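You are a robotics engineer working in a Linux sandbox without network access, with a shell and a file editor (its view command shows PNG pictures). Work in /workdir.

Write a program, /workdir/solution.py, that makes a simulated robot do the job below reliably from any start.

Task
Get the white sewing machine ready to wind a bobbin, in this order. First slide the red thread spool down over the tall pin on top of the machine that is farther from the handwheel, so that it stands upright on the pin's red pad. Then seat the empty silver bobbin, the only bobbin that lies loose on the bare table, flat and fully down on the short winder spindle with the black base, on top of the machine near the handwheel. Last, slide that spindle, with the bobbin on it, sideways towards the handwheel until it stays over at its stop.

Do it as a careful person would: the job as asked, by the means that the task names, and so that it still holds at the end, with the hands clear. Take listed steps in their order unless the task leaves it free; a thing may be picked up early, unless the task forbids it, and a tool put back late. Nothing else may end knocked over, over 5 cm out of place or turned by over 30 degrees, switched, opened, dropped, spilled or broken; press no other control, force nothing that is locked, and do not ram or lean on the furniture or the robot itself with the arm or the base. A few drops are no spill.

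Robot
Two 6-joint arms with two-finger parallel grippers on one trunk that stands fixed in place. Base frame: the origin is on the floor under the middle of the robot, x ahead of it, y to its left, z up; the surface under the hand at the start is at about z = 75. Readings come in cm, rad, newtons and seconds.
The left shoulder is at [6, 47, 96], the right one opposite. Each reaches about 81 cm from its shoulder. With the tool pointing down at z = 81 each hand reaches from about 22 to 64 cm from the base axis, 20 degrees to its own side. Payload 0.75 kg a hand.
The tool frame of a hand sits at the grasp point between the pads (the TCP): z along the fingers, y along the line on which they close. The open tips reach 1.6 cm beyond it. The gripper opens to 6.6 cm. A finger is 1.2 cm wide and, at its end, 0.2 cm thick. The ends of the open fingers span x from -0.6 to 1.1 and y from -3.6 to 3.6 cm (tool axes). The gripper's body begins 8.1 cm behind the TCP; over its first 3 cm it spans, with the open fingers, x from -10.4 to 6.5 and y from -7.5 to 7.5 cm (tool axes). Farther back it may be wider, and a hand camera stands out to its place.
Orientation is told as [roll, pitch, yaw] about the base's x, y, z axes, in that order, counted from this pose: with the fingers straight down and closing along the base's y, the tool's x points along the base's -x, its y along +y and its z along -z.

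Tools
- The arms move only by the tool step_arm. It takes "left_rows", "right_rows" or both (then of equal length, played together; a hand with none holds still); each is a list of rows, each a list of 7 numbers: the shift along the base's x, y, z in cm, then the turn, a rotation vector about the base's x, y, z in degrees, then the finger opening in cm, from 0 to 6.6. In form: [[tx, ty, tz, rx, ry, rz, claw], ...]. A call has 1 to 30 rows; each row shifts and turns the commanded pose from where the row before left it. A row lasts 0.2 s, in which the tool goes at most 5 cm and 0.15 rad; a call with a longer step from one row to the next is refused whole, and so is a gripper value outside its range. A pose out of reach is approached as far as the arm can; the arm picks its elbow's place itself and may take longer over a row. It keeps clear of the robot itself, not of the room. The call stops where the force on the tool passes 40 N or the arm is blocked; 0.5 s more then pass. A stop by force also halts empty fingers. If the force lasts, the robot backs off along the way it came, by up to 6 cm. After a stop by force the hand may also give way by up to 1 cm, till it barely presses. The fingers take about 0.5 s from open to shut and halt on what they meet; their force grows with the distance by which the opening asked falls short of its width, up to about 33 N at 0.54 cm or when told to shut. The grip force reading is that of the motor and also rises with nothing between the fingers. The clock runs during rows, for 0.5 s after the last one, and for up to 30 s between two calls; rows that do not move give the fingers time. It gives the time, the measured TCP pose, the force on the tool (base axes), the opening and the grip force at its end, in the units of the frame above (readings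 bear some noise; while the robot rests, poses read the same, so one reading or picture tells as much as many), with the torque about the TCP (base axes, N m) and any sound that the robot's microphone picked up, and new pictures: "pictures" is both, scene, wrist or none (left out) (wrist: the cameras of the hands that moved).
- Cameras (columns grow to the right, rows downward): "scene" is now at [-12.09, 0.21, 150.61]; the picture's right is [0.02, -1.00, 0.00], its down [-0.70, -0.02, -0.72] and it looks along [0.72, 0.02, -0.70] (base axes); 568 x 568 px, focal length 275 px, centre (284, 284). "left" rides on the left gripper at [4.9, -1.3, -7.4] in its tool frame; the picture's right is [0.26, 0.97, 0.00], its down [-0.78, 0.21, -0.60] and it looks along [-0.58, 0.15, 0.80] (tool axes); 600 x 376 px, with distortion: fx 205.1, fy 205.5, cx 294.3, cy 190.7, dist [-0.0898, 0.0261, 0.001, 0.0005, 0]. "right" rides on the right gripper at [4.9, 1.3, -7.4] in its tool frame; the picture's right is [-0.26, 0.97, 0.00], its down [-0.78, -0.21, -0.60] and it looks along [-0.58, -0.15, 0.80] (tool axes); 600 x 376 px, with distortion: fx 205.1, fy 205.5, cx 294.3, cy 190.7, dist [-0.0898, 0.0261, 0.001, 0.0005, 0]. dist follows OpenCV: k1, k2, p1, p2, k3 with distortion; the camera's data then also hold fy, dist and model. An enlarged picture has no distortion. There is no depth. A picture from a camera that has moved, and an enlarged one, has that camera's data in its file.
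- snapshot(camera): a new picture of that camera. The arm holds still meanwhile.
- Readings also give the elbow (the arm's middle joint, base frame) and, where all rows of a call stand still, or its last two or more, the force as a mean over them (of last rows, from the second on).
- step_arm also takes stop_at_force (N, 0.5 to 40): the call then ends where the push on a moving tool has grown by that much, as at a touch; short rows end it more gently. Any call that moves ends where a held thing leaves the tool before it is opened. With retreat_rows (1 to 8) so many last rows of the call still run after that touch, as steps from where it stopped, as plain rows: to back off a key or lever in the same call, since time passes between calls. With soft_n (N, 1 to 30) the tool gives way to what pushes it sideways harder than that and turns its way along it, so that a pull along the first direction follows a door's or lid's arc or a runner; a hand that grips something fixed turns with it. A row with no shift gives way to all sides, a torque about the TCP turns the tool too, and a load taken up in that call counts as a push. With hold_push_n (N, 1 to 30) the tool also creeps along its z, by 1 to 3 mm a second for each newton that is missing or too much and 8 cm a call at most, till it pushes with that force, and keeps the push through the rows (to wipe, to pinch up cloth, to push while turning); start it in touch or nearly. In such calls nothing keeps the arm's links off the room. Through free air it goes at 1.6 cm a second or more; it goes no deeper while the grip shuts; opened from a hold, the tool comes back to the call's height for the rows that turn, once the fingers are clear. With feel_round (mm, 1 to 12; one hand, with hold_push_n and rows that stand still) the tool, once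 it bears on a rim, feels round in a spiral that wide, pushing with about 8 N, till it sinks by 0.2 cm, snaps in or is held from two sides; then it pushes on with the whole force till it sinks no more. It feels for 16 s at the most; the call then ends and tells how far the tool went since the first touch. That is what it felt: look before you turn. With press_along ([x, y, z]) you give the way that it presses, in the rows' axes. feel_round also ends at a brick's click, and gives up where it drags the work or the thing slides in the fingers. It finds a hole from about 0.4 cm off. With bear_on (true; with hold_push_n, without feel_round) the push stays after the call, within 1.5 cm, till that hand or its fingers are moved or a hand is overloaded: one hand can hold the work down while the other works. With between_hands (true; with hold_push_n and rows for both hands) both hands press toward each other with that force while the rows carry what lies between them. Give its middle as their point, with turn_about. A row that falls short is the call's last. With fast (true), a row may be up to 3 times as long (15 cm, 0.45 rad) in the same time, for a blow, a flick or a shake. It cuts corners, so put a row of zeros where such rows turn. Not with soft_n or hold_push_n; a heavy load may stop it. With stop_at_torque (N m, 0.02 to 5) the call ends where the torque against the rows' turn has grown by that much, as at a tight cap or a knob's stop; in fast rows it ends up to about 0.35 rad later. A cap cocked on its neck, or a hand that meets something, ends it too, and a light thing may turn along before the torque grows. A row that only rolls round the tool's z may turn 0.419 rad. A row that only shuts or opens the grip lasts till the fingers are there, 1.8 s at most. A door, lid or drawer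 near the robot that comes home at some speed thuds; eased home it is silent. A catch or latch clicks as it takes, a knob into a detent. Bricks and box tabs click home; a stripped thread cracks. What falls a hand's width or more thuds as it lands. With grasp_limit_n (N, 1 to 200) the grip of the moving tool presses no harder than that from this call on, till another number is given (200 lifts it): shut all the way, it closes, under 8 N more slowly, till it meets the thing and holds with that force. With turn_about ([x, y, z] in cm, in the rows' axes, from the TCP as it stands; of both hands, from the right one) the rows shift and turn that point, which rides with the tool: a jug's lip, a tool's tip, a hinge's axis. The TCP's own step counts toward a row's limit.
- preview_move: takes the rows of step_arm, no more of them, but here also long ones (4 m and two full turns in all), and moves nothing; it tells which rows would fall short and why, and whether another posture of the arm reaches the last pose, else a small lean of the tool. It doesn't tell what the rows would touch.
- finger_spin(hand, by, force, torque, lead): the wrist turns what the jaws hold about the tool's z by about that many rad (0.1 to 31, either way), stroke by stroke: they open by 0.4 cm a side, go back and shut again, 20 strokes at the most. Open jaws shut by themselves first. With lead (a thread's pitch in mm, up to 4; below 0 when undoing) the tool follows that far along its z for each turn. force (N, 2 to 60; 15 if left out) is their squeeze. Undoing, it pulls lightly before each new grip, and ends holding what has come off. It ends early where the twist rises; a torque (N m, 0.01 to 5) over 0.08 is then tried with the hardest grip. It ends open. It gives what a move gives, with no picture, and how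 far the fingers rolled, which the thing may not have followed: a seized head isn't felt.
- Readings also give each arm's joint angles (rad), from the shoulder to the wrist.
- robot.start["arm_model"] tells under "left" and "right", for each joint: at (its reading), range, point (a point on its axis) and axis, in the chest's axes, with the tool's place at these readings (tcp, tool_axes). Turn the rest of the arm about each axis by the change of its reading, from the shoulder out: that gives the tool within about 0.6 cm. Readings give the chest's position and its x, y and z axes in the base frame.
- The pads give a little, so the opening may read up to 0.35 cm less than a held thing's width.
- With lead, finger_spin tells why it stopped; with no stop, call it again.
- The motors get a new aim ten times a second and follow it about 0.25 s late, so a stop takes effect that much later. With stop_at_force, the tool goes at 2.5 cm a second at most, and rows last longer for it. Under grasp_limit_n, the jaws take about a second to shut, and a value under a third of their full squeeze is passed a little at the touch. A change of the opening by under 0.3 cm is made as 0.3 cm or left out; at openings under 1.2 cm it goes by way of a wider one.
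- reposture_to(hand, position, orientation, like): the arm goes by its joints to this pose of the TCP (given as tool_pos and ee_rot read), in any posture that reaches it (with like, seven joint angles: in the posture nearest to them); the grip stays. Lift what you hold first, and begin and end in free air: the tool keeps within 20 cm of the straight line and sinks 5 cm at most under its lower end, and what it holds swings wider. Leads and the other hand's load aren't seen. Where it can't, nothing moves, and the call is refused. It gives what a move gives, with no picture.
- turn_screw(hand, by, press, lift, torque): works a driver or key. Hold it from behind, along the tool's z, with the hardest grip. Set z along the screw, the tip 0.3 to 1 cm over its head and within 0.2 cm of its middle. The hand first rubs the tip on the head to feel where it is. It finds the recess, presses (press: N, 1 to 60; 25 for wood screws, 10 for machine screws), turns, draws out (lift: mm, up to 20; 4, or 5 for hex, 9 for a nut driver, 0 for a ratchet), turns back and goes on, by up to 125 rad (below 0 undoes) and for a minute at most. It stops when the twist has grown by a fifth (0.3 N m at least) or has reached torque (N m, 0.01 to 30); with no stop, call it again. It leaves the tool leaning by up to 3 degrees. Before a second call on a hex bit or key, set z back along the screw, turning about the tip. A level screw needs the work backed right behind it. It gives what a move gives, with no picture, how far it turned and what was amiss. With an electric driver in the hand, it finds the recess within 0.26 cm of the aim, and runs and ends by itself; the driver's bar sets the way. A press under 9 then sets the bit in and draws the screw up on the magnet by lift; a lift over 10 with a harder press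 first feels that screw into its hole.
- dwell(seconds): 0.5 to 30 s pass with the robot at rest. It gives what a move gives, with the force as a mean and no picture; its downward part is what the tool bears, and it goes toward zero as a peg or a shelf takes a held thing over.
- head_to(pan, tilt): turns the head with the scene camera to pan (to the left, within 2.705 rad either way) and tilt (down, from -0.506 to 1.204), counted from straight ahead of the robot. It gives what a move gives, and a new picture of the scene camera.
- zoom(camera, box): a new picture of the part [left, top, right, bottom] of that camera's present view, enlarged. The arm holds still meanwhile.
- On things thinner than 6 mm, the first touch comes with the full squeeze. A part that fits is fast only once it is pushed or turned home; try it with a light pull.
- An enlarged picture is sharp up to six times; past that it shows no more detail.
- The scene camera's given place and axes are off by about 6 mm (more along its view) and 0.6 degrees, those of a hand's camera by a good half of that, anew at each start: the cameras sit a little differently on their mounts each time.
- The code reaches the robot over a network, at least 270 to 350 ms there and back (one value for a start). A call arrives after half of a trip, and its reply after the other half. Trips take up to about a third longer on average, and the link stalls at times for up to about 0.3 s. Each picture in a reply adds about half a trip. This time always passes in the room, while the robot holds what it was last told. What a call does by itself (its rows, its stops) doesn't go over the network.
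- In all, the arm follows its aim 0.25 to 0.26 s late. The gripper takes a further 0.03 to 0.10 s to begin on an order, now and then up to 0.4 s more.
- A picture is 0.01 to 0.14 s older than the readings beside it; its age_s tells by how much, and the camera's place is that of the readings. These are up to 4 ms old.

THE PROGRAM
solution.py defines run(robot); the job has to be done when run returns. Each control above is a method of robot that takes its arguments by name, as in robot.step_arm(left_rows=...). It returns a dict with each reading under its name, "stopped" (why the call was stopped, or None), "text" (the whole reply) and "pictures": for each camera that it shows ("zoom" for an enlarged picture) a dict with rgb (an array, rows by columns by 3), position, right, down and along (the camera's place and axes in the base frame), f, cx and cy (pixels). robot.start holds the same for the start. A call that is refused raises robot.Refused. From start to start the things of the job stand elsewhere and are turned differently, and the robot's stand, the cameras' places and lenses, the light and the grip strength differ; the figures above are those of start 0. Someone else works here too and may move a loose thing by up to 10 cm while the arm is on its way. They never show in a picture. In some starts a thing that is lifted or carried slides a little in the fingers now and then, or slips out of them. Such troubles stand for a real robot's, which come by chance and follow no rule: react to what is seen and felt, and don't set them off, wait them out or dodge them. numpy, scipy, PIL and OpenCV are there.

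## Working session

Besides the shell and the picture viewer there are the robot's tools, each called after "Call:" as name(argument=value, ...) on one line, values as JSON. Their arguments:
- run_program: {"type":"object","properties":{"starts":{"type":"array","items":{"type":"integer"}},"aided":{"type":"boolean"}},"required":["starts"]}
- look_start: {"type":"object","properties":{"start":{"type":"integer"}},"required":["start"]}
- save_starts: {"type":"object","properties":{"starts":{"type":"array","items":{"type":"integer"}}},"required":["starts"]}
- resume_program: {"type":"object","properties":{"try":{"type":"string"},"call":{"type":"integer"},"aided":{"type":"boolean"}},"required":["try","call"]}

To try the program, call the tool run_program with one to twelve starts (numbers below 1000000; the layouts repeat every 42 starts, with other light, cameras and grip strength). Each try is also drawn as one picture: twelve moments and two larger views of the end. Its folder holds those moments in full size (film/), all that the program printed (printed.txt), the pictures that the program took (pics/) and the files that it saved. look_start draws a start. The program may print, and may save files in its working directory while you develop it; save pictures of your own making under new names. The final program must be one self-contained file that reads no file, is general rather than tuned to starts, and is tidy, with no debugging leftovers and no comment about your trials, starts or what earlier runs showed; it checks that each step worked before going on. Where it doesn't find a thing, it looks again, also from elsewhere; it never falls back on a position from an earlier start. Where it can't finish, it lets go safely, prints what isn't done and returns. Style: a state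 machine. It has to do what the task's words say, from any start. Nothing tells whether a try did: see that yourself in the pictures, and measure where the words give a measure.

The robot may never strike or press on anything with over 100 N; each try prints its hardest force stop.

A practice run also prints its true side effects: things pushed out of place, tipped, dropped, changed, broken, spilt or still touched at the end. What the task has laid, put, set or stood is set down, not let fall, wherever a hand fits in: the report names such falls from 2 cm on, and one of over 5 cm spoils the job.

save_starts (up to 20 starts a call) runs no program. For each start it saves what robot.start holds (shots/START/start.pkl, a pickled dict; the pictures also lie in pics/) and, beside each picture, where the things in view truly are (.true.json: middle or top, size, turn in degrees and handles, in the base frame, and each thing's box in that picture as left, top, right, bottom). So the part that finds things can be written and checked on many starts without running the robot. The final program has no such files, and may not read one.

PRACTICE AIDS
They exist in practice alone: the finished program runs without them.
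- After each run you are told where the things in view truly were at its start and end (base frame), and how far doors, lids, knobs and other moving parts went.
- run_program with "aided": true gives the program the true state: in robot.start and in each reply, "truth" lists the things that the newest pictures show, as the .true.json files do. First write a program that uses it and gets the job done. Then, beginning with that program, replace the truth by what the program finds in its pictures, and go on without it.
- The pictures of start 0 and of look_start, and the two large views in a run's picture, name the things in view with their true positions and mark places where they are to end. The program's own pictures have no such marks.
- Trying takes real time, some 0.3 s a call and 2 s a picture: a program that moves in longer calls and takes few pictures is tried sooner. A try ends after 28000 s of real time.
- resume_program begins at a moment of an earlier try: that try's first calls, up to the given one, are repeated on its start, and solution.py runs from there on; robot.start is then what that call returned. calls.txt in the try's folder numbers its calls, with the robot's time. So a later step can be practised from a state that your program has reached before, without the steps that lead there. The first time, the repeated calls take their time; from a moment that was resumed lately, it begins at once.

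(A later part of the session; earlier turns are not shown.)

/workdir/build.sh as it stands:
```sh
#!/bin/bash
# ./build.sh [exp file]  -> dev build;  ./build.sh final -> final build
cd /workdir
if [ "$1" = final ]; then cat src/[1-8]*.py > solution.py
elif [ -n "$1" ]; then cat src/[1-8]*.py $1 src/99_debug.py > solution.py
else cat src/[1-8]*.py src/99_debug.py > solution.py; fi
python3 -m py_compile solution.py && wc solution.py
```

```bash
cd /workdir && cat src/40_robot.py src/50_planning.py
```

```text
# ---------------------------------------------------------------- the robot

class Setback(Exception):
    """A step didn't work out; the job looks again and goes on from what it finds."""


class Unclear(Setback):
    """A picture doesn't show well enough what it should."""


HAND_DOWN = np.diag([-1.0, 1.0, -1.0])
WRIST_TO_TOOL = np.array([[0.0, 0, 1], [0, 1, 0], [-1, 0, 0]])
UPPER_ARM, ELBOW_OFFSET, FOREARM, HAND_LENGTH = 30.0, 6.0, 30.0, 20.0
# The wrist is kept bent to one side, since rows can't lead it through its straight position.
JOINT_LOW = np.array([-3.05, -1.815, 0.035, -3.05, 0.2, -3.05])
JOINT_HIGH = np.array([3.05, 1.222, 3.107, 3.05, 2.199, 3.05])
# Base, shoulder and elbow: the torque (N cm) at which they start to move, and their lag for each N cm.
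JOINT_FRICTION = np.array([40.0, 280.0, 150.0])
JOINT_GIVE = np.array([4.7e-5, 6.5e-5, 3.5e-5])
WIDE_OPEN = 6.6

# Cross-sections of a finger: z, its span in x, and its span in y beyond half the opening.
FINGER = ((1.6, (-0.095, 0.9), (0.0, 0.175)), (-2.0, (-1.356, 1.603), (0.347, 1.791)),
          (-4.0, (-2.7, 2.9), (0.5, 2.7)), (-7.2, (-2.7, 2.9), (0.5, 2.7)))
FINGER_CORNERS = {side: np.array([[x, side * y, z] for z, xs, ys in FINGER for x in xs for y in ys]) for side in (1, -1)}
FINGER_SOLIDS = [(side, Solid.hull(corners[part], 0.5))
                 for side, corners in FINGER_CORNERS.items() for part in (slice(0, 8), slice(4, 16))]
PALM = [Solid.box((-2.5, 3.1), (-7.9, 7.9), (-10.4, -6.8)), Solid.box((-11.4, 0), (-2.6, 2.6), (-14.4, -9.6)),
        Solid.box((-4, 3.8), (-4.2, 4.2), (-23, -10))]
LENS_CASE = Solid.box((-1.1, 1.1), (-1.1, 1.1), (-1.1, 1.1), 1.0)
FOREARM_SOLID = Solid.box((-3, FOREARM), (-4, 4), (-3.5, 3.5), 3.0)
TRUNK = [Solid.box((-40, 18.3), (-62, 62), (79.5, 83.5), 3.0),
         *(Solid.post(6, y, 83.5, 100, 9, sides=8) for y in (47, -47))]


def tool_axes(pitch, azimuth):
    """The fingers point `pitch` below the horizon, towards `azimuth`, and close horizontally."""
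    return rot(azimuth * Z) @ rot((pitch - np.pi / 2) * Y) @ HAND_DOWN


def fingers(gap):
    return [solid.at(frame(side * gap / 2 * Y)) for side, solid in FINGER_SOLIDS]


class Fingertip:
    """The silhouette of a finger's end, an edge like Ring and Flanks."""
    cue, tag = 'dark', 'finger'

    def __init__(self, side, gap):
        self.corners = FINGER_CORNERS[side][:8] + side * gap / 2 * Y

    def trace(self, eye):
        rays = self.corners - eye
        rim = self.corners[ConvexHull(rays[:, :2] / rays[:, 2:]).vertices]
        points, tangents = [], []
        for a, b in zip(rim, np.roll(rim, 1, axis=0)):
            if max(a[2], b[2]) > 0:
                for t in np.linspace(0.08, 0.92, 4 + int(3 * np.linalg.norm(b - a))):
                    points.append(a + t * (b - a))
                    tangents.append(unit(b - a))
        points = np.array(points)
        return points, np.array(tangents), unit(self.corners.mean(0) - points)


def zoom_on(robot, camera, lens, pose, points):
    """An enlarged picture of those of the points that the camera has in view."""
    local = carry(inverse(pose), points)
    ahead = local[local[:, 2] > 0.5 * np.linalg.norm(local, axis=1)]
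    flat = ahead[:, :2] / ahead[:, 2:] if len(ahead) else np.zeros((1, 2))
    k1, k2 = lens.get('dist', (0, 0))[:2]
    r2 = (flat ** 2).sum(1, keepdims=True)
    size = np.array(lens['rgb'].shape[1::-1], float)
    pixels = (lens['f'] * flat * (1 + k1 * r2 + k2 * r2 ** 2) + [lens['cx'], lens['cy']]).clip(0, size)
    low, high = pixels.min(0), pixels.max(0)
    span = size * max(((high - low) / size).max(), 1 / 6)
    corner = ((low + high - span) / 2).clip(0, size - span)
    return robot.zoom(camera=camera, box=[*corner.tolist(), *(corner + span).tolist()])['pictures']['zoom']


class Head:
    def __init__(self, robot):
        self.robot, self.lens = robot, robot.start['pictures']['scene']

    def turn(self, pan, tilt):
        reply = self.robot.head_to(pan=float(np.clip(pan, -2.7, 2.7)), tilt=float(np.clip(tilt, -0.5, 1.2)))
        self.lens = reply['pictures']['scene']
        return self.lens

    def look(self, centre, radius, blockers=()):
        """An enlarged view round a place; the head turns to it if need be."""
        pose = camera_pose(self.lens)
        local = carry(inverse(pose), ball(centre, radius))
        if (self.lens['f'] * abs(local[:, :2]) > self.lens['cx'] * local[:, 2:]).any():
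            sight = unit(centre - pose[:3, 3])
            pose = camera_pose(self.turn(heading(sight), -np.arcsin(sight[2])))
        picture = zoom_on(self.robot, 'scene', self.lens, pose, ball(centre, radius))
        return View(picture, camera_pose(picture), blockers)


class Arm:
    """One arm with its hand and camera. Its poses are the read ones, turned by the twist that pictures reveal."""

    def __init__(self, robot, side):
        self.robot, self.side = robot, side
        self.sign = 1 if side == 'right' else -1
        self.shoulder = np.array([6.0, -47.0 * self.sign, 96.0])
        self.twist = frame()
        self.take(robot.start)
        self.aim, self.claw, self.heard = self.reading, min(self.gap, WIDE_OPEN), ''
        self.lens = robot.start['pictures'][side]
        self.mount = inverse(self.pose) @ camera_pose(self.lens)
        self.case = LENS_CASE.at(frame([5.36, 1.42 * self.sign, -8.04]))
        self.calibrated = False

    def take(self, reply):
        def reading(name):
            return reply[f'{self.side}_{name}']
        self.place = np.array(reading('tool_pos'), float)
        self.reading = frame(self.place, Rotation.from_euler('xyz', reading('ee_rot')).as_matrix() @ HAND_DOWN)
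        self.joints = np.delete(reading('joint angles'), 2)
        self.gap = reading('finger_gap')
        self.force = np.array(reply.get(f'{self.side}_mean force', reading('force')), float)

    @property
    def pose(self):
        return self.reading @ self.twist

    def is_holding(self):
        return self.claw == 0 and self.gap > 0.6

    # ---- kinematics

    def links(self, q):
        """The poses of the forearm and of the hand, as it would be read, at these joint angles."""
        upper = rot(self.sign * q[0] * Z) @ rot(q[1] * Y)
        forearm = frame(self.shoulder + upper @ [ELBOW_OFFSET, 0, UPPER_ARM], upper @ rot((q[2] - np.pi / 2) * Y))
        wrist = Rotation.from_euler('XYX', q[3:] * [self.sign, 1, self.sign]).as_matrix()
        return forearm, forearm @ frame(FOREARM * X, wrist @ WRIST_TO_TOOL) @ frame(HAND_LENGTH * Z)

    def solve(self, reading):
        """The joint angles that give a reading; None if it is too far off."""
        axes = reading[:3, :3]
        wrist = reading[:3, 3] - HAND_LENGTH * axes[:, 2] - self.shoulder
        upper, reach = np.hypot(UPPER_ARM, ELBOW_OFFSET), np.linalg.norm(wrist)
        if not 5 < reach < upper + FOREARM:
            return None
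        rise = np.arcsin(wrist[2] / reach) + np.arccos((upper ** 2 + reach ** 2 - FOREARM ** 2) / (2 * upper * reach))
        dip = np.pi - rise - np.arccos((upper ** 2 + FOREARM ** 2 - reach ** 2) / (2 * upper * FOREARM))
        shoulder = np.pi / 2 - rise - np.arctan2(ELBOW_OFFSET, UPPER_ARM)
        m = (rot(heading(wrist) * Z) @ rot(dip * Y)).T @ axes @ WRIST_TO_TOOL.T
        return np.array([self.sign * heading(wrist), shoulder, np.pi / 2 + dip - shoulder,
                         self.sign * np.arctan2(m[1, 0], -m[2, 0]), np.arccos(m[0, 0].clip(-1, 1)),
                         self.sign * np.arctan2(m[0, 1], m[0, 2])])

    def rates(self, q, point=(0, 0, 0)):
        """How a point of the hand shifts, and how the hand turns, with each joint."""
        hand, moves = self.links(q)[1], [self.links(q + 1e-4 * joint)[1] for joint in np.eye(6)]
        return (np.column_stack([carry(move - hand, point) for move in moves]) / 1e-4,
                np.column_stack([rotvec(move[:3, :3] @ hand[:3, :3].T) for move in moves]) / 1e-4)

    def slack(self):
        """How far base, shoulder and elbow trail their commands because they stick, or bear on something."""
        return -JOINT_GIVE * (self.force @ self.rates(self.joints, -HAND_LENGTH * Z)[0][:, :3])

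    def commanded(self):
        q = self.solve(self.aim)
        return self.joints if q is None else q

    def posture(self, pose):
        return self.solve(pose @ self.twist.T)

    def hand_at(self, q):
        return self.links(q)[1] @ self.twist

    def solids(self, q, gap, load=()):
        forearm, hand = self.links(q)
        return placed([*fingers(gap), *PALM, self.case, *load], hand @ self.twist) + [FOREARM_SOLID.at(forearm)]

    def resting(self, pitch=60 * DEG):
        """Joint angles with the hand high up by the shoulder, out of the head's way."""
        return self.solve(frame(self.shoulder + [22, -4 * self.sign, 24], tool_axes(pitch, 0)))

    # ---- moving

    def play(self, aims, rest=4):
        """Lead the commanded pose through these poses, one a row, and then keep still for some rows."""
        rows = [[*(b - a)[:3, 3].tolist(), *(rotvec(b[:3, :3] @ a[:3, :3].T) / DEG).tolist(), self.claw]
                for a, b in itertools.pairwise([self.aim, *aims])] + [[0.0] * 6 + [self.claw]] * rest
        for k in range(0, len(rows), 30):
            reply = self.robot.step_arm(**{f'{self.side}_rows': rows[k:k + 30]})
            self.take(reply)
            self.heard += str(reply.get('heard', ''))
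            trouble = reply['stopped'] or next((key for key in reply if 'out of reach' in key), None)
            if trouble:
                self.aim = self.reading
                raise Setback(f'the {self.side} arm was held up: {trouble}')
        self.aim = [self.aim, *aims][-1]

    def set_claw(self, opening):
        self.claw = float(opening)
        self.play([], 3)

    def swing_through(self, postures):
        """Go by the joints, through free air."""
        q, aims = self.commanded(), []
        for goal in postures:
            probes = [self.links(p)[1] for p in np.linspace(q, goal, 13)]
            rows = max(abs(goal - q).max() / 0.13,
                       *(12 * max(np.linalg.norm((b - a)[:3, 3]) / 3.5, np.linalg.norm(rotvec(b[:3, :3] @ a[:3, :3].T)) / 0.12)
                         for a, b in itertools.pairwise(probes)))
            steps = np.convolve(np.ones(1 + int(rows)), np.ones(3))
            aims += [self.links(q + t * (goal - q))[1] for t in np.cumsum(steps) / steps.sum()]
            q = goal
        self.play(aims)
        if abs(self.joints - q).max() > 0.3:
            raise Setback(f'the {self.side} arm came to another posture')

    def glide(self, goal, pace=1.0):
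        """Go straight towards a pose, `pace` cm a row, taking up the slack of each joint that has to move."""
        start, reading = self.pose, self.reading
        shift, turn = goal[:3, 3] - self.place, rotvec(goal[:3, :3] @ start[:3, :3].T)
        count = 1 + int(max(np.linalg.norm(shift), 25 * np.linalg.norm(turn)) / pace)
        q, aims, play = self.posture(start), [], JOINT_GIVE * JOINT_FRICTION
        first = slack = self.slack().clip(-play, play)
        for t in np.arange(1, count + 1) / count:
            ahead = self.posture(shifted(turned(start, t * turn, self.place), t * shift))
            if ahead is None or abs(ahead - q).max() > 1.0:
                raise Setback(f'the {self.side} arm can\'t go that way')
            slack, q = (slack + 5 * (ahead - q)[:3]).clip(-play, play), ahead
            pose = self.links(q + np.append(slack - first, np.zeros(3)))[1]
            aims.append(frame((self.aim + pose - reading)[:3, 3], pose[:3, :3] @ reading[:3, :3].T @ self.aim[:3, :3]))
        self.play(aims)

    def nudge(self, shift, relax=(0, 0, 0)):
        """Add a small shift to the command, and let off these shares of the slack.

        The shoulder, which sticks the most, is spared at the cost of a slight turn of the hand.
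        """
        q = self.commanded()
        shifts, turns = self.rates(q)
        ease = np.linalg.inv(np.diag([1, 60, 1, 3, 1, 1]) + 2 * turns.T @ turns)
        step = ease @ shifts.T @ np.linalg.solve(shifts @ ease @ shifts.T, shift)
        step[:3] -= self.slack() * relax
        self.play([self.links(q + share * step)[1] for share in (0.5, 1)], 2)

    def settle(self, goal, across=0.1, upright=0.15, pace=1.0, tries=6):
        """Glide to a pose and correct until the readings agree with it; whether they do."""
        for _ in range(tries):
            if self.is_at(goal, across, upright):
                break
            self.glide(goal, pace)
        return self.is_at(goal, across, upright)

    def is_at(self, goal, across, upright):
        miss = goal[:3, 3] - self.place
        turn = np.linalg.norm(rotvec(goal[:3, :3] @ self.pose[:3, :3].T))
        return np.hypot(*miss[:2]) < across and abs(miss[2]) < upright and turn < 0.01 + across / 10

    # ---- seeing

    def look(self, points, blockers=()):
        pose = self.pose @ self.mount
        picture = zoom_on(self.robot, self.side, self.lens, pose, points)
        return View(picture, pose, [*placed(fingers(self.gap), self.pose), *blockers])

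    def calibrate(self):
        """Find where the camera really sits, from where it sees the fingertips; whether that worked."""
        tips = Shape([Fingertip(side, self.gap) for side in (1, -1)], [], enough=55)
        picture = zoom_on(self.robot, self.side, self.lens, self.mount,
                          np.vstack([ball([0.4, side * self.gap / 2, 0.6], 1.8) for side in (1, -1)]))
        view = View(picture, self.mount)
        guesses = [frame(depth * self.mount[:3, 2]) for depth in np.linspace(-1.2, 1.2, 9)]
        fit = view.matches(tips, guesses, Slack(1 * DEG, 0.5, view.eye), 0.1 * view.focal, self.mount[:3, 2])[0]
        if fit.quality > 0.6:
            self.mount, self.calibrated = inverse(fit.pose) @ self.mount, True
        return self.calibrated

    def untwist(self, turn):
        """Pictures showed that the hand is turned by this rotation vector from where it was thought to be."""
        self.twist = frame(axes=rot(self.reading[:3, :3].T @ turn)) @ self.twist


# ---------------------------------------------------------------- planning

PITCHES = np.array([12, 16, 20, 24, 28, 32, 36, 41, 46, 52, 60, 70, 80, 90, 105]) * DEG
SPINS = np.arange(36) * 10 * DEG
LOWEST_CORNER = np.array([0.9, 0.0, 1.6])
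HOVER, LOOSE, CAMERA_DROP = 2.0, 0.9, 4.9

# Floors may be come close to; from obstacles the hand should keep its distance; shunned poses have failed before;
# the hand's camera should have a free view of the watched points.
Room = namedtuple('Room', 'floors obstacles shunned watched', defaults=[()])
Move = namedtuple('Move', 'cost hand joints')
Plan = namedtuple('Plan', 'cost arm pick')


def hold_for(item, pitch, grip):
    """The pose of an upright thing in the tool frame, for a pitch of the tool and a grip."""
    axes = tool_axes(pitch, 0).T
    return frame(LOWEST_CORNER + axes @ [-grip[0], 0, item.half - grip[1]], axes)


def backed(hand, back, up=0.0):
    return shifted(hand, up * Z - back * hand[:3, 2])


def lookout(item, hand):
    """The hand raised over the post, and drawn back until its camera sees the seat past the held thing."""
    height, back = item.post_length + item.lookout, -level(heading(hand[:3, 2]))
    below_fingers = (height + item.half + 1.5) * -hand[2, 0]
    return shifted(hand, height * Z + back * max(0, below_fingers - CAMERA_DROP) / (back @ hand[:3, 0]))


def reaching_path(item, hand):
    """Stations of reaching for a thing, each a pose of the hand and an opening."""
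    return [(pose, item.opening) for pose in (backed(hand, 8, 5), backed(hand, 3, 0.6), hand)]


def pick_path(item, hand):
    return [*reaching_path(item, hand), (shifted(hand, 6 * Z), 2 * item.radius)]


def place_path(item, hand):
    """Stations of putting a thing on its post and leaving it there."""
    poses = [lookout(item, hand), shifted(hand, (item.post_length + HOVER) * Z), shifted(hand, item.post_length / 2 * Z)]
    return [(pose, 2 * item.radius) for pose in poses] + leaving_path(item, hand)


def set_down_path(item, hand):
    return [(shifted(hand, 6 * Z), 2 * item.radius), *leaving_path(item, hand)]


def leaving_path(item, hand):
    return [(pose, 2 * item.radius + LOOSE) for pose in (hand, backed(hand, 3, 1), backed(hand, 6, 4))]


def joint_distance(a, b):
    return np.linalg.norm((a - b) * [1, 1, 1, 0.5, 0.5, 0.3])


def strain(q):
    """How awkward a posture is: near a limit, stretched out, or twisted."""
    margin = np.minimum(q - JOINT_LOW, JOINT_HIGH - q).min()
    if margin < 0.05 or q[2] < 0.4:
        return np.inf
    return 12 * max(0, 0.33 - margin) ** 2 + 10 * max(0, 1.05 - q[2]) ** 2 + 0.04 * (q[3] ** 2 + q[5] ** 2)


def path_joints(arm, poses, near):
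    """How strained the arm is along some poses, and its joint angles there."""
    path = list(itertools.takewhile(lambda q: q is not None, map(arm.posture, poses)))
    if len(path) < len(poses) or abs(np.diff(path, axis=0)).max(initial=0) > 1.2:
        return np.inf, None
    return max(map(strain, path)) + (0 if near is None else 0.2 * joint_distance(path[-1], near)), np.array(path)


def crowding(arm, q, gap, room):
    """What a posture costs for coming near things, and for having them in the camera's way."""
    solids = arm.solids(q, gap)
    space = clearance(solids, room.obstacles, 2.0)
    if space < 0.15 or clearance(solids, room.floors, 0.5) < 0.1:
        return np.inf
    cost = 0.6 / space - 0.3
    if len(room.watched):
        eye = (arm.hand_at(q) @ arm.mount)[:3, 3]
        cost += 1.5 * np.any([solid.hides(eye, room.watched, 0.4) for solid in room.obstacles], axis=0).mean()
    return cost


def best_move(arm, hands, path, room, limit=np.inf, near=None):
    """Of some poses of the hand, the one whose path of stations is the easiest."""
    options = []
    for hand in hands:
        poses, gaps = zip(*path(hand))
        cost, joints = path_joints(arm, poses, near)
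        cost += 0.7 * sum(np.linalg.norm((hand - old)[:3] * [7, 7, 7, 1]) < 4 for old in room.shunned)
        options.append((cost, hand, joints, gaps))
    best = Move(limit, None, None)
    for cost, hand, joints, gaps in sorted(options, key=lambda option: option[0]):
        if cost >= best.cost:
            break
        worst = 0.0
        for k in np.argsort([arm.links(q)[1][2, 3] for q in joints]):
            worst = max(worst, crowding(arm, joints[k], gaps[k], room))
            if cost + worst >= best.cost:
                break
        else:
            best = Move(cost + worst, hand, joints)
    return best if best.hand is not None else None


def hands_round(pose, hold):
    """All poses of the hand, from above, that have a thing at `pose` in this hold, either end first."""
    ends = (frame(), frame(axes=rot(np.pi * X)))
    hands = [pose @ end @ frame(axes=rot(spin * Z)) @ inverse(hold) for end in ends for spin in SPINS]
    return [hand for hand in hands if hand[2, 2] < -0.15 and abs(hand[2, 1]) < 0.1]


def holds_for(item):
    """The ways to hold a thing, each with its cost, the best first."""
    options = sorted((6 * (pitch - item.pitch) ** 2 + 0.4 * k, pitch, grip)
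                     for pitch in PITCHES for k, grip in enumerate(item.grips))
    return [(cost, hold_for(item, pitch, grip)) for cost, pitch, grip in options]


def plan_transfer(arms, item, start, goal, goal_path, room, goal_room):
    """The easiest arm and pick to take a thing from `start` to `goal`, or None."""
    best = Plan(8.0, None, None)
    room = room._replace(watched=carry(start, np.linspace(-item.half * Z, item.half * Z, 5)))
    for (cost, hold), arm in itertools.product(holds_for(item), arms):
        place = best_move(arm, hands_round(goal, hold), lambda hand: goal_path(item, hand), goal_room, best.cost - cost)
        pick = place and best_move(arm, hands_round(start, hold), lambda hand: pick_path(item, hand), room,
                                   best.cost - cost - place.cost, place.joints[0])
        if pick:
            best = Plan(cost + place.cost + pick.cost, arm, pick)
    return best if best.arm else None


def plan_shove(arms, item, start, shift, room):
    """The easiest arm and pick to move a thing on its post by a short shift, or None."""
    def path(hand):
        return reaching_path(item, hand) + leaving_path(item, shifted(hand, shift))

    best = Plan(8.0, None, None)
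    for (cost, hold), arm in itertools.product(holds_for(item), arms):
        pick = best_move(arm, hands_round(start, hold), path, room, best.cost - cost)
        if pick:
            best = Plan(cost + pick.cost, arm, pick)
    return best if best.arm else None


def plan_look(arms, target, room):
    """An arm, and its joint angles, whose camera looks down on a place; None if there is none."""
    options = []
    for arm in arms:
        out = heading(target - arm.shoulder)
        turns = [tool_axes(pitch * DEG, out + aside * DEG) for pitch in (55, 70, 85) for aside in (-50, -25, 0, 25, 50)]
        hands = [frame(target - axes @ [-2, 0, distance], axes) for axes in turns for distance in (18, 26)]
        move = best_move(arm, hands, lambda hand: [(hand, WIDE_OPEN)], room, 3.0)
        if move:
            options.append((move.cost, arm, move.joints[0]))
    return min(options, key=lambda option: option[0])[1:] if options else None


def waypoints(arm, ends, chance):
    """Postures to pass through: first behind the ends, above them and nearer the shoulder, then scattered."""
    for hand in map(arm.hand_at, ends):
        out = heading(hand[:3, 3] - arm.shoulder)
        vias = [frame(hand[:3, 3] + rise * Z - closer * level(out), axes) for rise, closer, axes in
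                itertools.product((7, 16, 28), (0, 12), (hand[:3, :3], tool_axes(60 * DEG, out)))]
        yield from (q for q in map(arm.posture, [backed(hand, 6, 1), *vias]) if q is not None)
    while True:
        yield ends[0] + chance.uniform() * (ends[1] - ends[0]) + chance.normal(0, [0.3, 0.45, 0.35, 0.3, 0.5, 0.3])


def route(arm, goal, obstacles, load, air):
    """Postures to swing through so as to reach the joint angles `goal`, `air` cm clear of everything; or None."""
    def space(q):
        return clearance(arm.solids(q, max(arm.claw, arm.gap), load), obstacles, 4.0)

    def is_free(i, j):
        steps = np.linspace(nodes[i], nodes[j], 3 + int(abs(nodes[i] - nodes[j]) @ [14, 14, 12, 5, 6, 3]))
        places = np.array([arm.links(q)[1][:3, 3] for q in steps])
        wanted = np.min([spaces[k] - 0.3 + 0.15 * np.linalg.norm(places - places[end], axis=1)
                         for k, end in ((i, 0), (j, -1))], axis=0).clip(max=air)
        return all(space(q) >= least for q, least in zip(steps[1:-1], wanted[1:-1]))

    nodes, free = [arm.joints, goal], {}
    spaces = [space(q) for q in nodes]
    sides = [arm.hand_at(q)[1, 3] for q in nodes]
    low, high = [18, min(sides) - 15, TABLE + 9], [60, max(sides) + 15, 135]
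    vias = waypoints(arm, nodes[:2], np.random.default_rng(0))
    for count in (0, 60, 150, 400):
        for q in itertools.islice(vias, count):
            place = arm.hand_at(q)[:3, 3]
            if (min(*(q - JOINT_LOW), *(JOINT_HIGH - q)) > 0.1 and q[2] > 0.8 and (low < place).all()
                    and (place < high).all() and space(q) >= air):
                nodes.append(q)
                spaces.append(air)
        lengths = np.array([[0.3 + joint_distance(a, b) for b in nodes] for a in nodes])
        for _ in range(80):
            for edge in free:
                lengths[edge] *= free[edge]
            before = dijkstra(lengths, indices=1, return_predecessors=True)[1]
            path = [0]
            while before[path[-1]] >= 0:
                path.append(before[path[-1]])
            if len(path) == 1:
                break
            for i, j in itertools.pairwise(path):
                if (i, j) not in free:
                    free[i, j] = free[j, i] = is_free(i, j)
                if not free[i, j]:
                    break
            else:
                return [nodes[k] for k in path[1:]]
    return None
```

```bash
cd /workdir && cat src/55_search.py src/99_debug.py
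```

```text
# ---------------------------------------------------------------- finding things in pictures

GOOD = 0.5
CELL = 10.0

# In the machine's frame: where on the table and on the machine a loose thing is looked for, and how far back at most.
TABLE_CENTRES = [(x, y, TABLE - PAD_HEIGHT) for x, ys in ((-19, (-56, -28, 0, 28, 56)), (2, (-34, 42))) for y in ys]
LEDGES = [(-2, y, z) for z, ys in ((-0.1, (-10, 0, 10, 17)), (-21.4, (4, 12, 20))) for y in ys]
BACKMOST = 11.0


def machine_guesses(picture):
    """Poses of the machine that would explain two red spots at the height of its top, the likeliest first."""
    view = View(picture, camera_pose(picture))
    grid = np.stack(np.meshgrid(np.arange(20, 90, 0.25), np.arange(-90, 90, 0.25), PAD_HEIGHT), -1)[:, :, 0]
    redness = tones(view.sample(view.project(grid)))[..., 0]
    spots = cv2.GaussianBlur(redness, (0, 0), 3) - cv2.GaussianBlur(redness, (0, 0), 7)
    peaks = (spots == cv2.dilate(spots, np.ones((11, 11)))) & (spots > 0.04)
    pairs = [(min(s, t), frame(a, rot((heading(a - b) - np.pi / 2) * Z)))
             for (s, a), (t, b) in itertools.permutations(zip(spots[peaks], grid[peaks]), 2)
             if abs(np.linalg.norm(a - b) + PINS[1]) < 0.8]
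    pairs.sort(key=lambda pair: -pair[0])
    return [pose for _, pose in pairs if pose[:2, 0] @ pose[:2, 3] > 0]


def machine_in(view, guess, doubt, turn, pivot=None):
    """The fit of the machine's top in a view, for a guess that is `doubt` cm and `turn` rad off at the most."""
    middle = carry(guess, TOP_MIDDLE)
    depth = doubt / np.linalg.norm(middle - view.eye)
    guesses = [turned(pose, yaw * Z, middle) for yaw in (-turn, 0, turn) for pose in
               view.variants(TOP, guess, np.linspace(-depth, depth, 7), (-turn, -turn / 2, 0, turn / 2, turn))]
    reach = view.span(doubt, middle) + turn * view.focal
    return view.matches(TOP, guesses, Slack(turn, doubt, pivot), reach, tries=6, pulls=(8, 32))[0]


def item_in(view, item, guess, doubt):
    """The fit of an item in a hand's view, for a guess that is `doubt` cm off at the most."""
    depth = doubt / np.linalg.norm(guess[:3, 3] - view.eye) / 1.5
    guesses = view.variants(item.shape, guess, np.linspace(-depth, depth, 7),
                            np.linspace(-1, 1, 5) * (2 + 1.5 * doubt) * DEG, (-5 * DEG, 0, 5 * DEG))
    return view.matches(item.shape, guesses, Slack(5 * DEG, 2.0), view.span(doubt, guess[:3, 3]), tries=8, pulls=(8, 20))[0]


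def on_post_in(view, item, machine):
    """The item's offset from its seat if the view shows it on its post, else None."""
    slides = (0, WINDER_TRAVEL / 2, WINDER_TRAVEL) if item is EMPTY_BOBBIN else (0,)
    slack = Slack(2 * DEG, [0.04, 0.2, 0.3], axes=machine[:3, :3])
    fit = max((view.refine(item.shape, item.on_post(machine, (0, -slid, height)), slack, 5)
               for slid in slides for height in np.arange(0, 1.3, 0.3)), key=lambda fit: fit.quality)
    return item.offset(machine, fit.pose) if is_item(view, item, fit, True) else None


def is_item(view, item, fit, on_post=False):
    """Whether a fit shows that very item: red thread on the spool, one clear hole in a loose bobbin."""
    if fit.quality < GOOD:
        return False
    if item is EMPTY_BOBBIN:
        return on_post or fit.quality + fit.support.get('hole', fit.quality) > 1.25
    axis = carry(fit.pose, np.linspace(-1.7 * Z, 1.7 * Z, 15))
    skin = axis + item.radius * unit(np.cross(np.cross(fit.pose[:3, 2], view.eye - axis), fit.pose[:3, 2]))
    skin = skin[view.shows(skin)]
    if not len(skin):
        return False
    red, green, blue = view.sample(view.project(skin)).T + 4
    return np.mean((red > 1.6 * np.maximum(green, blue)) & (green < 1.5 * blue)) > 0.35


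def stances(item, spot, fallen):
    """The ways in which the item may rest on a spot."""
    lying = [frame(spot + item.radius * Z, rot(level(a) * np.pi / 2)) for a in np.arange(12) * np.pi / 12]
    return [frame(spot + item.half * Z)] + (lying if fallen else [])


def resting_fits(view, shape, item, spots, fallen):
    """The best fit of a thing that rests near each of the spots, the best of all first."""
    slack = Slack(np.array([1.2, 1.2, 15]) * DEG, [1.5, 1.5, 0.6])
    fits = [view.matches(shape, stances(item, spot, fallen), slack, view.span(0.7 * CELL, spot), Z)[0] for spot in spots]
    return sorted(fits, key=lambda fit: -fit.quality)


def patch(centre):
    """Spots that together cover a square round a place."""
    return centre + CELL * np.array([(i, j, 0) for i in (-1, 0, 1) for j in (-1, 0, 1)])


def at_rest(pose):
    """The small turn that makes a thing at this pose stand exactly upright, or lie exactly level."""
    axis = pose[:3, 2]
    return swing(axis, np.sign(axis[2]) * Z if abs(axis[2]) > 0.7 else unit(axis * [1, 1, 0]))


def grounded(item, pose, pivot, floors):
    """A seen pose, brought to rest by a turn about the pivot and a shift along the line to it."""
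    pose = turned(pose, at_rest(pose), pivot)
    line = pose[:3, 3] - pivot
    return shifted(pose, line * min(floors + item.rest_height(pose) - pose[2, 3], key=abs) / line[2])


def clutter(view, spot):
    """How much the table's colour varies round a spot."""
    points = spot + np.array(list(itertools.product(*[np.linspace(-4, 4, 17)] * 2, [0])))
    return tones(view.sample(view.project(points[:, None]))).std(0).sum()


# ---- dev only
import pickle, traceback
np.set_printoptions(precision=2, suppress=True, linewidth=200)
_LOG, _FITS = [], []
class _Spy:
    def __init__(s, robot): s.robot, s.start, s.Refused, s.calls, s.last = robot, robot.start, robot.Refused, 0, robot.start
    def __getattr__(s, name):
        def call(**kw):
            try: r = getattr(s.robot, name)(**kw); s.calls += 1
            except s.Refused as e:
                print('   ! refused', name, e); _LOG.append(('refused ' + name, kw, {})); raise
            if 'left_tool_pos' in r: s.last = r
            known = ('left_', 'right_', 'chest', 'head pan', 'time_s', 'text', 'pictures', 'stopped', 'truth', 'left joints allow', 'right joints allow', 'stops so far')
            extra = {k: v for k, v in r.items() if not k.startswith(known)}
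            if extra and name not in ('preview_move', 'zoom', 'snapshot'): print('   !', s.calls, name, str(extra)[:200])
            _LOG.append((name, kw, {k: v for k, v in r.items() if k != 'pictures'}))
            return r
        return call
_init = View.__init__
def _view_init(s, picture, pose, blockers=()):
    _init(s, picture, pose, blockers); s.n = len(_FITS)
    _FITS.append(dict(call=len(_LOG), picture=picture, pose=pose, blockers=[(b.normals, b.offsets) for b in blockers], fits=[]))
View.__init__ = _view_init
_refine = View.refine
def _view_refine(s, shape, pose, prior, *a, **k):
    fit = _refine(s, shape, pose, prior, *a, **k)
    _FITS[s.n]['fits'].append(dict(guess=pose, pose=fit.pose, quality=fit.quality, support=fit.support, pixels=s.trace(shape, fit.pose)[1].astype(np.float32), prior=(prior.pivot, prior.stiffness)))
    return fit
View.refine = _view_refine
def _truth(job, names=None):
    r = job.head.robot.snapshot(camera='scene'); th = r.get('truth') or job.head.robot.start.get('truth') or []
    pin = [t for t in job.head.robot.start.get('truth', []) if t['name'] == 'left spool pin']
    if not pin: return None
    M = frame(pin[0]['top'], rot(Z * (pin[0]['yaw'] + 90) * DEG))
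    for t in th:
        if t['name'] == {'red spool': 'thread spool', 'bobbin': 'empty bobbin'}[job.item.name]:
            return (carry(inverse(M), t['centre']) - job.item.seat - job.item.half * Z).round(1), t['tilt']
_EVENTS = []
def _wrap(name):
    f = getattr(Job, name)
    def g(s, *a, **k):
        _EVENTS.append((len(_LOG), len(_FITS), name, s.item and s.item.name))
        return f(s, *a, **k)
    g.__name__ = name
    setattr(Job, name, g)
for _n in 'survey inspect find approach grasp carry thread lower release slide set_down recover'.split():
    if hasattr(Job, _n): _wrap(_n)
_FEET = []
_foot = Job.foot
def foot(s):
    f = _foot(s); a = s.arm
    u = level(heading(s.hand[:3, 2])); A = np.array([u, np.cross(Z, u), Z]); ax = (a.pose @ s.hold)[:3, 2]
    _FEET.append((len(_LOG), _EVENTS[-1][2], s.item.name, A @ f, (A @ ax)[:2] * np.sign(ax[2]) / DEG, A @ (a.reading - a.aim)[:3, 3], A @ a.force, a.slack() * 1e3, s.hold))
    return f
Job.foot = foot
_run = run
def run(robot):
    try: _run(_Spy(robot))
    except SystemExit: pass
    except BaseException: print(traceback.format_exc()[-700:])
    finally: print(' '.join(f'{e[2][:4]}{e[0]}' for e in _EVENTS)[-420:]); pickle.dump(dict(log=_LOG, views=_FITS, events=_EVENTS, feet=_FEET), open('log.pkl', 'wb'))
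```

```bash
cd /workdir && cat src/60_job.py
```

```text
# ---------------------------------------------------------------- the job

MOST_ROUNDS, MOST_SETBACKS, SETBACKS_PER_HOLD = 24, 30, 5
SEATED = 0.12
TILT, LANDING = 6 * DEG, 0.15
NEAR, ENTERED, CAUGHT = 0.18, -0.12, -0.7


class Job:
    """A state machine: each state does one step, checks it, and returns the next state."""

    def __init__(self, robot):
        self.head, self.arms = Head(robot), [Arm(robot, side) for side in ('left', 'right')]
        self.troubles = (Setback, robot.Refused, ValueError)
        self.machine = None          # its pose as the head sees it
        self.mounted = {}            # the items on their posts, with their offsets from the seats
        self.neighbours = []         # other things that stand near the item
        self.last_seen, self.handled = {}, set()
        self.misses, self.shunned = [], []       # where the item was looked for in vain; hand poses that failed
        self.item = self.pose = None             # what is being worked on, and where the head sees it
        self.arm = self.hold = self.hand = None  # who does it, the item's pose in its hand, the hand's goal
        self.site = None             # the machine's pose as that hand's camera sees it
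        self.relay = None            # where on the table the item is to change hands, if it is
        self.in_close = False        # whether the hand is in among things
        self.rounds = self.setbacks = self.setbacks_at_pick = 0

    def run(self):
        state = self.survey
        while state and self.setbacks < MOST_SETBACKS + 8:
            try:
                state = state()
            except self.troubles as trouble:
                print(f'{state.__name__}: {trouble}')
                self.setbacks += 1
                state = self.recover
        print('Not done: ' + '; '.join(self.undone()) if self.undone() else 'The machine is ready to wind a bobbin.')

    def undone(self):
        steps = {'the red spool on its pin': self.is_seated(RED_SPOOL),
                 'the bobbin on the winder': self.is_seated(EMPTY_BOBBIN),
                 'the winder over at its stop': self.slid() > WINDER_TRAVEL - 0.15}
        return [step for step, done in steps.items() if not done]

    def is_seated(self, item):
        return item in self.mounted and self.mounted[item][2] < SEATED

    def slid(self):
        return -self.mounted[EMPTY_BOBBIN][1] if EMPTY_BOBBIN in self.mounted else 0.0

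    # ---- the surroundings

    def room(self, target=None):
        """What is in the way, but for the post that `target` goes on."""
        posts = [post for post in (*PIN_SOLIDS, SPINDLE_SOLID) if not (target and post is target.post)]
        loads = [item.body(item.on_post(frame(), at)) for item, at in self.mounted.items() if item is not target]
        obstacles = placed([*MACHINE_BODY, *MACHINE_FITTINGS, *posts, *loads], self.machine) + TRUNK + self.neighbours
        return Room([TABLE_TOP, MACHINE_TOP.at(self.machine)], obstacles, self.shunned)

    def blockers(self):
        """What may hide a loose thing from a camera."""
        return placed(MACHINE_BODY, self.machine) + TRUNK[:1]

    def travel(self, arm, joints):
        other, = (each for each in self.arms if each is not arm)
        floors, obstacles, *_ = self.room()
        obstacles += [*floors, BEHIND_MACHINE.at(self.machine), *other.solids(other.joints, other.gap)]
        load = [self.item.body(self.hold)] if arm.is_holding() else []
        for air in (3.5, 2.4, 1.3):
            postures = route(arm, joints, obstacles, load, air)
            if postures:
                return arm.swing_through(postures)
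        raise Setback(f'no free way for the {arm.side} arm')

    def park(self, arm):
        if abs(arm.joints - arm.resting()).max() > 0.1:
            self.travel(arm, arm.resting())

    def plan_mounting(self, pose):
        return plan_transfer(self.arms, self.item, pose, self.item.on_post(self.machine), place_path,
                             self.room(), self.room(self.item))

    def plan_relay(self):
        """Plan to put the item where an arm that reaches its post can take it up."""
        for spot in self.bare_spots():
            pose = frame(spot + self.item.half * Z)
            plan = self.plan_mounting(pose) and plan_transfer(self.arms, self.item, self.pose, pose, set_down_path,
                                                              self.room(), self.room())
            if plan:
                self.relay = spot
                return plan
        return None

    def bare_spots(self):
        """Places on the table in front of the machine, the barest first."""
        spots = carry(self.machine, list(itertools.product((-26, -21, -16), np.arange(-15, 16, 5), [TABLE - PAD_HEIGHT])))
        view = self.head.look(spots.mean(0), 22, self.blockers())
        return sorted(spots[view.shows(spots)], key=lambda spot: clutter(view, spot))

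    # ---- looking for the item

    def search(self, near):
        """Poses at which the item is seen to rest, near a place first. The hands look where the head finds none."""
        centres = sorted(carry(self.machine, TABLE_CENTRES), key=lambda centre: np.linalg.norm(centre - near))
        yield from self.head_look(patch(near))
        if self.item in self.handled:
            yield from self.head_look(carry(self.machine, LEDGES))
        yield from self.close_look(patch(near))
        for look, centre in itertools.product((self.head_look, self.close_look), centres):
            yield from look(patch(centre))

    def head_look(self, spots):
        item, view = self.item, self.head.look(spots.mean(0), 20, self.blockers())
        for fit in resting_fits(view, item.shape, item, spots, item in self.handled):
            if is_item(view, item, fit):
                yield grounded(item, turned(fit.pose, at_rest(fit.pose), fit.pose[:3, 3]), view.eye, spots[:, 2])

    def close_look(self, spots):
        item, look = self.item, plan_look(self.arms, spots.mean(0), self.room())
        if not look:
            return
        self.arm, joints = look
        self.arm.claw = WIDE_OPEN
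        self.travel(self.arm, joints)
        view, place = self.arm.look(np.vstack([ball(spot, 5) for spot in spots])), self.arm.place
        self.park(self.arm)
        for rough in resting_fits(view, item.shape, item, spots, item in self.handled)[:4]:
            fit = item_in(view, item, rough.pose, 3.0)
            if is_item(view, item, fit):
                yield grounded(item, fit.pose, place, spots[:, 2])

    def note_neighbours(self):
        place = np.append(self.pose[:2, 3], TABLE)
        view = self.head.look(place, 18, self.blockers())
        fits = resting_fits(view, ANY_SPOOL, RED_SPOOL, patch(place), False)
        self.neighbours = [RED_SPOOL.body(fit.pose) for fit in fits
                           if fit.quality > GOOD and np.linalg.norm((fit.pose - self.pose)[:2, 3]) > 2]

    # ---- what the working hand sees

    def sight_item(self, pose, doubt):
        """The resting item's pose for this hand, near the given one."""
        arm, item = self.arm, self.item
        neighbours = placed(self.neighbours, frame((pose - self.pose)[:3, 3])) if doubt < 2 else ()
        view = arm.look(item.surroundings(pose, doubt), neighbours)
        fit = item_in(view, item, pose, doubt)
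        fit = max(fit, item_in(view, item, fit.pose, 0.8), key=lambda fit: fit.quality)
        if not is_item(view, item, fit, item in self.mounted):
            self.misses.append(self.pose[:3, 3])
            raise Setback(f'the {item.name} isn\'t where it was')
        turn = at_rest(fit.pose)
        arm.untwist(turn)
        seen = turned(fit.pose, turn, arm.place)
        axis = seen[:3, 2] * np.sign(seen[:3, 2] @ pose[:3, 2])
        return frame(seen[:3, 3], rot(swing(pose[:3, 2], axis)) @ pose[:3, :3])

    def sight_hold(self):
        """Look at how the item sits in the fingers; whether that is as was thought."""
        arm, item = self.arm, self.item
        if not arm.is_holding():
            raise Setback(f'the {item.name} isn\'t in the hand')
        pose, axes = arm.pose @ self.hold, arm.pose[:3, :3]
        view = arm.look(item.surroundings(pose, 1.2))
        slack = Slack(np.array([3, 10, 3]) * DEG, [0.5, 0.2, 0.5], arm.place, axes)
        for tilts in (np.arange(-12, 13, 4), np.arange(-87, 88, 6)):
            guesses = [turned(guess, tilt * DEG * axes[:, 1], pose[:3, 3]) for tilt in tilts
                       for guess in view.variants(item.shape, pose, np.linspace(-0.1, 0.1, 7))]
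            fit = view.matches(item.shape, guesses, slack, view.span(1.2, pose[:3, 3]), view.pose[:3, 2], 6, (8, 20))[0]
            if fit.quality > GOOD + 0.1:
                break
        if fit.quality < GOOD:
            raise Unclear(f'the {item.name} can\'t be made out in the hand')
        return self.note_hold(fit.pose)

    def note_hold(self, pose):
        old, seen = self.hold, inverse(self.arm.pose) @ pose
        turn = swing(old[:3, 2], seen[:3, 2] * np.sign(seen[:3, 2] @ old[:3, 2]))
        self.hold = frame(seen[:3, 3], rot(turn) @ old[:3, :3])
        return np.linalg.norm(turn) < 4 * DEG and np.linalg.norm((seen - old)[:3, 3]) < 0.3

    def note_site(self, fit):
        if fit.quality < GOOD:
            raise Unclear('the machine\'s top can\'t be made out')
        turn = rotvec(self.machine[:3, :3] @ fit.pose[:3, :3].T)
        self.arm.untwist(turn)
        self.site = turned(fit.pose, turn, self.arm.place)

    def site_view(self, points):
        loads = [item.body(item.on_post(self.site, at)) for item, at in self.mounted.items() if item is not self.item]
        return self.arm.look(points, loads)

    def measure(self):
        """Where the held item's foot is from the tip of its post, from one picture of both."""
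        arm, item = self.arm, self.item
        pose = arm.pose @ self.hold
        view = self.site_view(np.vstack([item.surroundings(pose, 0.3), ball(carry(self.site, item.seat), 2.0)]))
        held = view.refine(item.shape, pose, Slack(3 * DEG, 0.2))
        if held.quality < GOOD or not self.note_hold(held.pose):
            raise Setback(f'the {item.name} has shifted in the hand')
        view.blockers.append(item.body(held.pose))
        slack, guesses = Slack(1 * DEG, 0.3, held.pose[:3, 3]), view.variants(TOP, self.site, (-0.02, 0, 0.02))
        fits = [view.refine(TOP_FROM_NEAR, guess, slack, 13) for guess in guesses]
        fits += view.matches(TOP_FROM_NEAR, guesses, slack, view.span(0.6, pose[:3, 3]), pulls=(20,))
        self.note_site(max(fits, key=lambda fit: fit.quality))
        return self.foot()

    def foot(self):
        return self.site[:3, :3] @ self.item.offset(self.site, self.arm.pose @ self.hold) - self.item.post_length * Z

    def hand_over_post(self, foot, tilt=(0, 0, 0)):
        """The hand's pose that has the item's foot there, from the post's tip, and the item upright but for a tilt."""
        axis = self.hand[:3, :3] @ self.hold[:3, 2]
        hand = frame(axes=rot(tilt) @ rot(swing(axis, np.sign(axis[2]) * Z)) @ self.hand[:3, :3])
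        tip = self.item.post_length * Z - self.item.offset(self.site, hand @ self.hold)
        return shifted(hand, self.site[:3, :3] @ tip + foot)

    def back_off(self):
        """Let go, and draw the hand back from what it is near."""
        arm, self.in_close = self.arm, False
        if arm.claw == 0:
            arm.nudge(np.zeros(3), relax=(1, 1, 1))
            arm.set_claw(2 * self.item.radius + LOOSE)
        arm.glide(backed(arm.pose, 3, 1))
        arm.glide(backed(arm.pose, 3, 3))

    # ---- the states

    def survey(self):
        """Raise the hands, check their cameras, and find the machine."""
        for arm in self.arms:
            arm.claw = WIDE_OPEN
            for pitch in (60 * DEG, 35 * DEG, 10 * DEG):
                if not arm.calibrated:
                    arm.swing_through([arm.resting(pitch)])
                    arm.calibrate()
        for pan in (0, -0.5, 0.5):
            for guess in machine_guesses(self.head.lens if pan == 0 else self.head.turn(pan, 0.7))[:5]:
                fit = machine_in(self.head.look(carry(guess, TOP_MIDDLE), 10), guess, 5.0, 4 * DEG)
                if fit.quality > GOOD:
                    self.machine = frame([*fit.pose[:2, 3], PAD_HEIGHT], rot(heading(fit.pose[:3, 0]) * Z))
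                    return self.inspect
        raise Setback('no sewing machine in sight')

    def inspect(self):
        """With the arms out of the way, see how far the job has got and choose what comes next."""
        for arm in self.arms:
            self.park(arm)
        view = self.head.look(carry(self.machine, TOP_MIDDLE), 10)
        top = machine_in(view, self.machine, 2.5, 1.5 * DEG)
        offsets = {item: on_post_in(view, item, top.pose) for item in (RED_SPOOL, EMPTY_BOBBIN)}
        self.mounted = {item: offset for item, offset in offsets.items() if offset is not None}
        self.rounds += 1
        if not self.undone() or self.rounds > MOST_ROUNDS or self.setbacks >= MOST_SETBACKS:
            return None
        self.item = EMPTY_BOBBIN if self.is_seated(RED_SPOOL) else RED_SPOOL
        if self.item not in self.mounted:
            return self.find
        self.pose = self.item.on_post(self.machine, self.mounted[self.item])
        return self.approach

    def find(self):
        item = self.item
        near = self.last_seen.get(item, carry(self.machine, [*item.first_look, 0]))
        for pose in self.search(np.append(near[:2], TABLE)):
            place = pose[:3, 3]
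            missed = sum(np.linalg.norm(place - at) < 2 for at in self.misses)
            if carry(inverse(self.machine), place)[0] < BACKMOST and missed < 3:
                self.pose, self.last_seen[item] = pose, place
                self.note_neighbours()
                return self.approach
        self.misses = []
        raise Setback(f'the {item.name} is nowhere to be seen')

    def approach(self):
        """Choose the arm and its grip for what is to be done with the item, and bring the hand near it."""
        item, self.relay = self.item, None
        if item in self.mounted:
            goal = item.on_post(self.machine, -WINDER_TRAVEL * self.is_seated(item) * Y)
            plan = plan_shove(self.arms, item, self.pose, (goal - self.pose)[:3, 3], self.room(item))
        else:
            plan = self.plan_mounting(self.pose) or self.plan_relay()
        if not plan:
            self.misses.append(self.pose[:3, 3])
            raise Setback(f'the {item.name} is out of reach')
        self.arm, self.hand = plan.arm, plan.pick.hand
        self.arm.claw = item.opening
        self.travel(self.arm, plan.pick.joints[0])
        return self.grasp

    def grasp(self):
        """Close in on the item under the hand's camera, and take it."""
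        arm, item = self.arm, self.item
        self.hold = inverse(self.hand) @ self.pose
        pose = self.sight_item(self.sight_item(self.pose, 4.5), 0.8)
        self.in_close = True
        for back, up, leeway in ((3, 1.2, 0.3), (0.3, 0.3, 0.15), (0, 0, 0.1)):
            arm.settle(backed(pose @ inverse(self.hold), back, up), leeway, leeway, 5 * leeway)
            pose = self.sight_item(pose, 0.5 + 2 * leeway)
        self.hold, self.misses, self.setbacks_at_pick = inverse(arm.pose) @ pose, [], self.setbacks
        self.handled.add(item)
        arm.set_claw(0)
        self.sight_hold()
        if item in self.mounted:
            self.site = shifted(self.machine, (pose - self.pose)[:3, 3])
            return self.slide if self.is_seated(item) else self.lower
        arm.glide(shifted(arm.pose, 6 * Z))
        self.in_close = False
        return self.carry if self.relay is None else self.set_down

    def carry(self):
        """Bring the item above its post, and find the post with the hand's camera."""
        arm, item = self.arm, self.item
        self.sight_hold()
        move = best_move(arm, hands_round(item.on_post(self.machine), self.hold), lambda hand: place_path(item, hand),
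                         self.room(item), near=arm.joints)
        if not move:
            return self.set_down
        self.hand, self.site = move.hand, self.machine
        self.travel(arm, move.joints[0])
        if not self.sight_hold():
            raise Setback(f'the {item.name} has shifted in the hand')
        view = self.site_view(ball(carry(self.site, TOP_MIDDLE), 9))
        view.blockers.append(item.body(arm.pose @ self.hold))
        self.note_site(machine_in(view, self.site, 3.0, 5 * DEG, arm.place))
        return self.thread

    def thread(self):
        """Land the item, tilted, just beside the post's middle, and draw it across until the tip drops into its hole.

        It is drawn along the jaws, in which it can't tip, and away from the handwheel, so that the winder stays put.
        """
        arm, item = self.arm, self.item
        side = unit(self.hand[:3, 1] * [1, 1, 0])
        side *= -1 if side @ self.site[:3, 1] > 0 else 1
        self.in_close, stalls, draws, last = True, 0, 0, np.inf
        arm.settle(self.hand_over_post(0.25 * self.foot() + 1.7 * Z), 0.5, 0.8, 1.5)
        self.measure()
        arm.settle(self.hand_over_post(LANDING * side + 1.6 * Z, TILT * np.cross(Z, side)), 0.25, 0.5, 0.5)
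        for _ in range(50):
            foot = self.measure()
            gap, flat, along = foot[2], foot * [1, 1, 0], foot @ side
            stalls, last = stalls + 1 if gap < NEAR and last - gap < 0.03 else 0, gap
            if gap > NEAR:
                miss = LANDING * side - flat
                drop = np.clip(0.4 * gap + 0.1, 0.2, 0.6) if np.linalg.norm(miss) < 0.12 + 0.4 * gap else 0
                arm.nudge(0.6 * miss - drop * Z, relax=(0, 0.5, 0))
            elif np.linalg.norm(flat) > 0.45 or draws > 16:
                break
            elif gap < ENTERED:
                arm.nudge(-0.2 * Z, relax=(0.7, 0, 0))
                return self.lower
            elif stalls < 2:
                arm.nudge(-0.5 * (flat - along * side) - 0.2 * Z, relax=(0, 0.5 * (gap > NEAR / 2), 0))
            elif along < -0.12:
                break
            else:
                draws += 1
                arm.nudge(-0.5 * (flat - along * side) - 0.1 * side - 0.05 * (draws < 4) * Z)
        raise Setback(f'the {item.name} missed its post')

    def lower(self):
        """Right the item, and let it down the post until the seat bears it."""
        arm, item = self.arm, self.item
        stalls, last = 0, np.inf
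        for _ in range(20):
            gap = (self.foot() if item in self.mounted else self.measure())[2]
            if gap > ENTERED / 3:
                raise Setback(f'the {item.name} came off its post')
            if gap < CAUGHT:
                self.mounted[item] = (gap + item.post_length) * Z
            stalls, last = stalls + 1 if last - gap < 0.08 else 0, gap
            if stalls >= (2 if gap + item.post_length < 0.3 else 5):
                break
            arm.glide(self.hand_over_post((gap - np.clip(0.5 * (gap + item.post_length), 0.35, 0.9)) * Z), 0.25)
        if item not in self.mounted:
            raise Setback(f'the {item.name} sticks on the tip of its post')
        self.shunned = []
        return self.release

    def slide(self):
        """Move the winder, by the bobbin on it, towards the handwheel until it snaps over."""
        arm, way = self.arm, -self.machine[:3, 1]
        start, arm.heard, since_click = arm.place, '', 0
        for _ in range(20):
            moved, since_click = arm.place - start, since_click + ('click' in arm.heard)
            if since_click > 2 or self.slid() + moved @ way > WINDER_TRAVEL - 0.08 * since_click:
                break
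            arm.nudge(0.15 * way - 0.4 * (moved - (moved @ way) * way))
        self.mounted[self.item] = -WINDER_TRAVEL * Y
        return self.release

    def set_down(self):
        """Put the held item on the table: at the relay's spot, or else back where it was."""
        arm, item = self.arm, self.item
        with contextlib.suppress(Unclear):
            self.sight_hold()
        spot = np.append(self.pose[:2, 3], self.pose[2, 3] - item.rest_height(self.pose)) if self.relay is None else self.relay
        for pose in stances(item, spot, True):
            move = best_move(arm, hands_round(pose, self.hold), lambda hand: set_down_path(item, hand), self.room(),
                             near=arm.joints)
            if move:
                break
        else:
            self.relay = next((spot for spot in self.bare_spots() if self.relay is None or (spot != self.relay).any()), None)
            raise Setback(f'the {item.name} can\'t be set down there')
        self.travel(arm, move.joints[0])
        self.in_close, self.last_seen[item], stalls = True, spot, 0
        arm.settle(shifted(move.hand, 2 * Z), 0.4, 0.4)
        while stalls < 2 and arm.place[2] > move.hand[2, 3] - 2:
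            height = arm.place[2]
            arm.glide(frame([*move.hand[:2, 3], height - 0.35], move.hand[:3, :3]), 0.2)
            sunk = height - arm.place[2]
            stalls = stalls + 1 + (arm.force[2] > 15) if sunk < 0.1 + 0.005 * arm.force[2] else 0
        return self.release

    def release(self):
        self.back_off()
        return self.inspect

    def recover(self):
        """Get clear after a setback, and go on from what the hand still holds."""
        arm, giving_up = self.arm, self.setbacks >= MOST_SETBACKS
        if self.machine is None:
            return None if giving_up else self.survey
        if self.hand is not None:
            self.shunned.append(self.hand)
        if arm and arm.claw == 0:
            arm.set_claw(0)
            if not arm.is_holding():
                arm.claw, self.last_seen[self.item] = 2 * self.item.radius + LOOSE, arm.place
        if not arm or not arm.is_holding() or self.item in self.mounted:
            return self.release if self.in_close else self.inspect
        if self.in_close:
            self.in_close = False
            arm.glide(shifted(arm.pose, 3 * Z), 0.5)
        if giving_up or self.relay is not None or self.setbacks - self.setbacks_at_pick > SETBACKS_PER_HOLD:
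            return self.set_down
        return self.carry


def run(robot):
    Job(robot).run()
```

```bash
cd /workdir && ./build.sh final && cp solution.py exp/final_a.py && grep -n -i -E "pickle|open\(|truth|debug|start [0-9]" solution.py; python3 -m pyflakes solution.py 2>&1 | head
```

```text
 1512  9163 73978 solution.py
python3.13: No module named pyflakes
```

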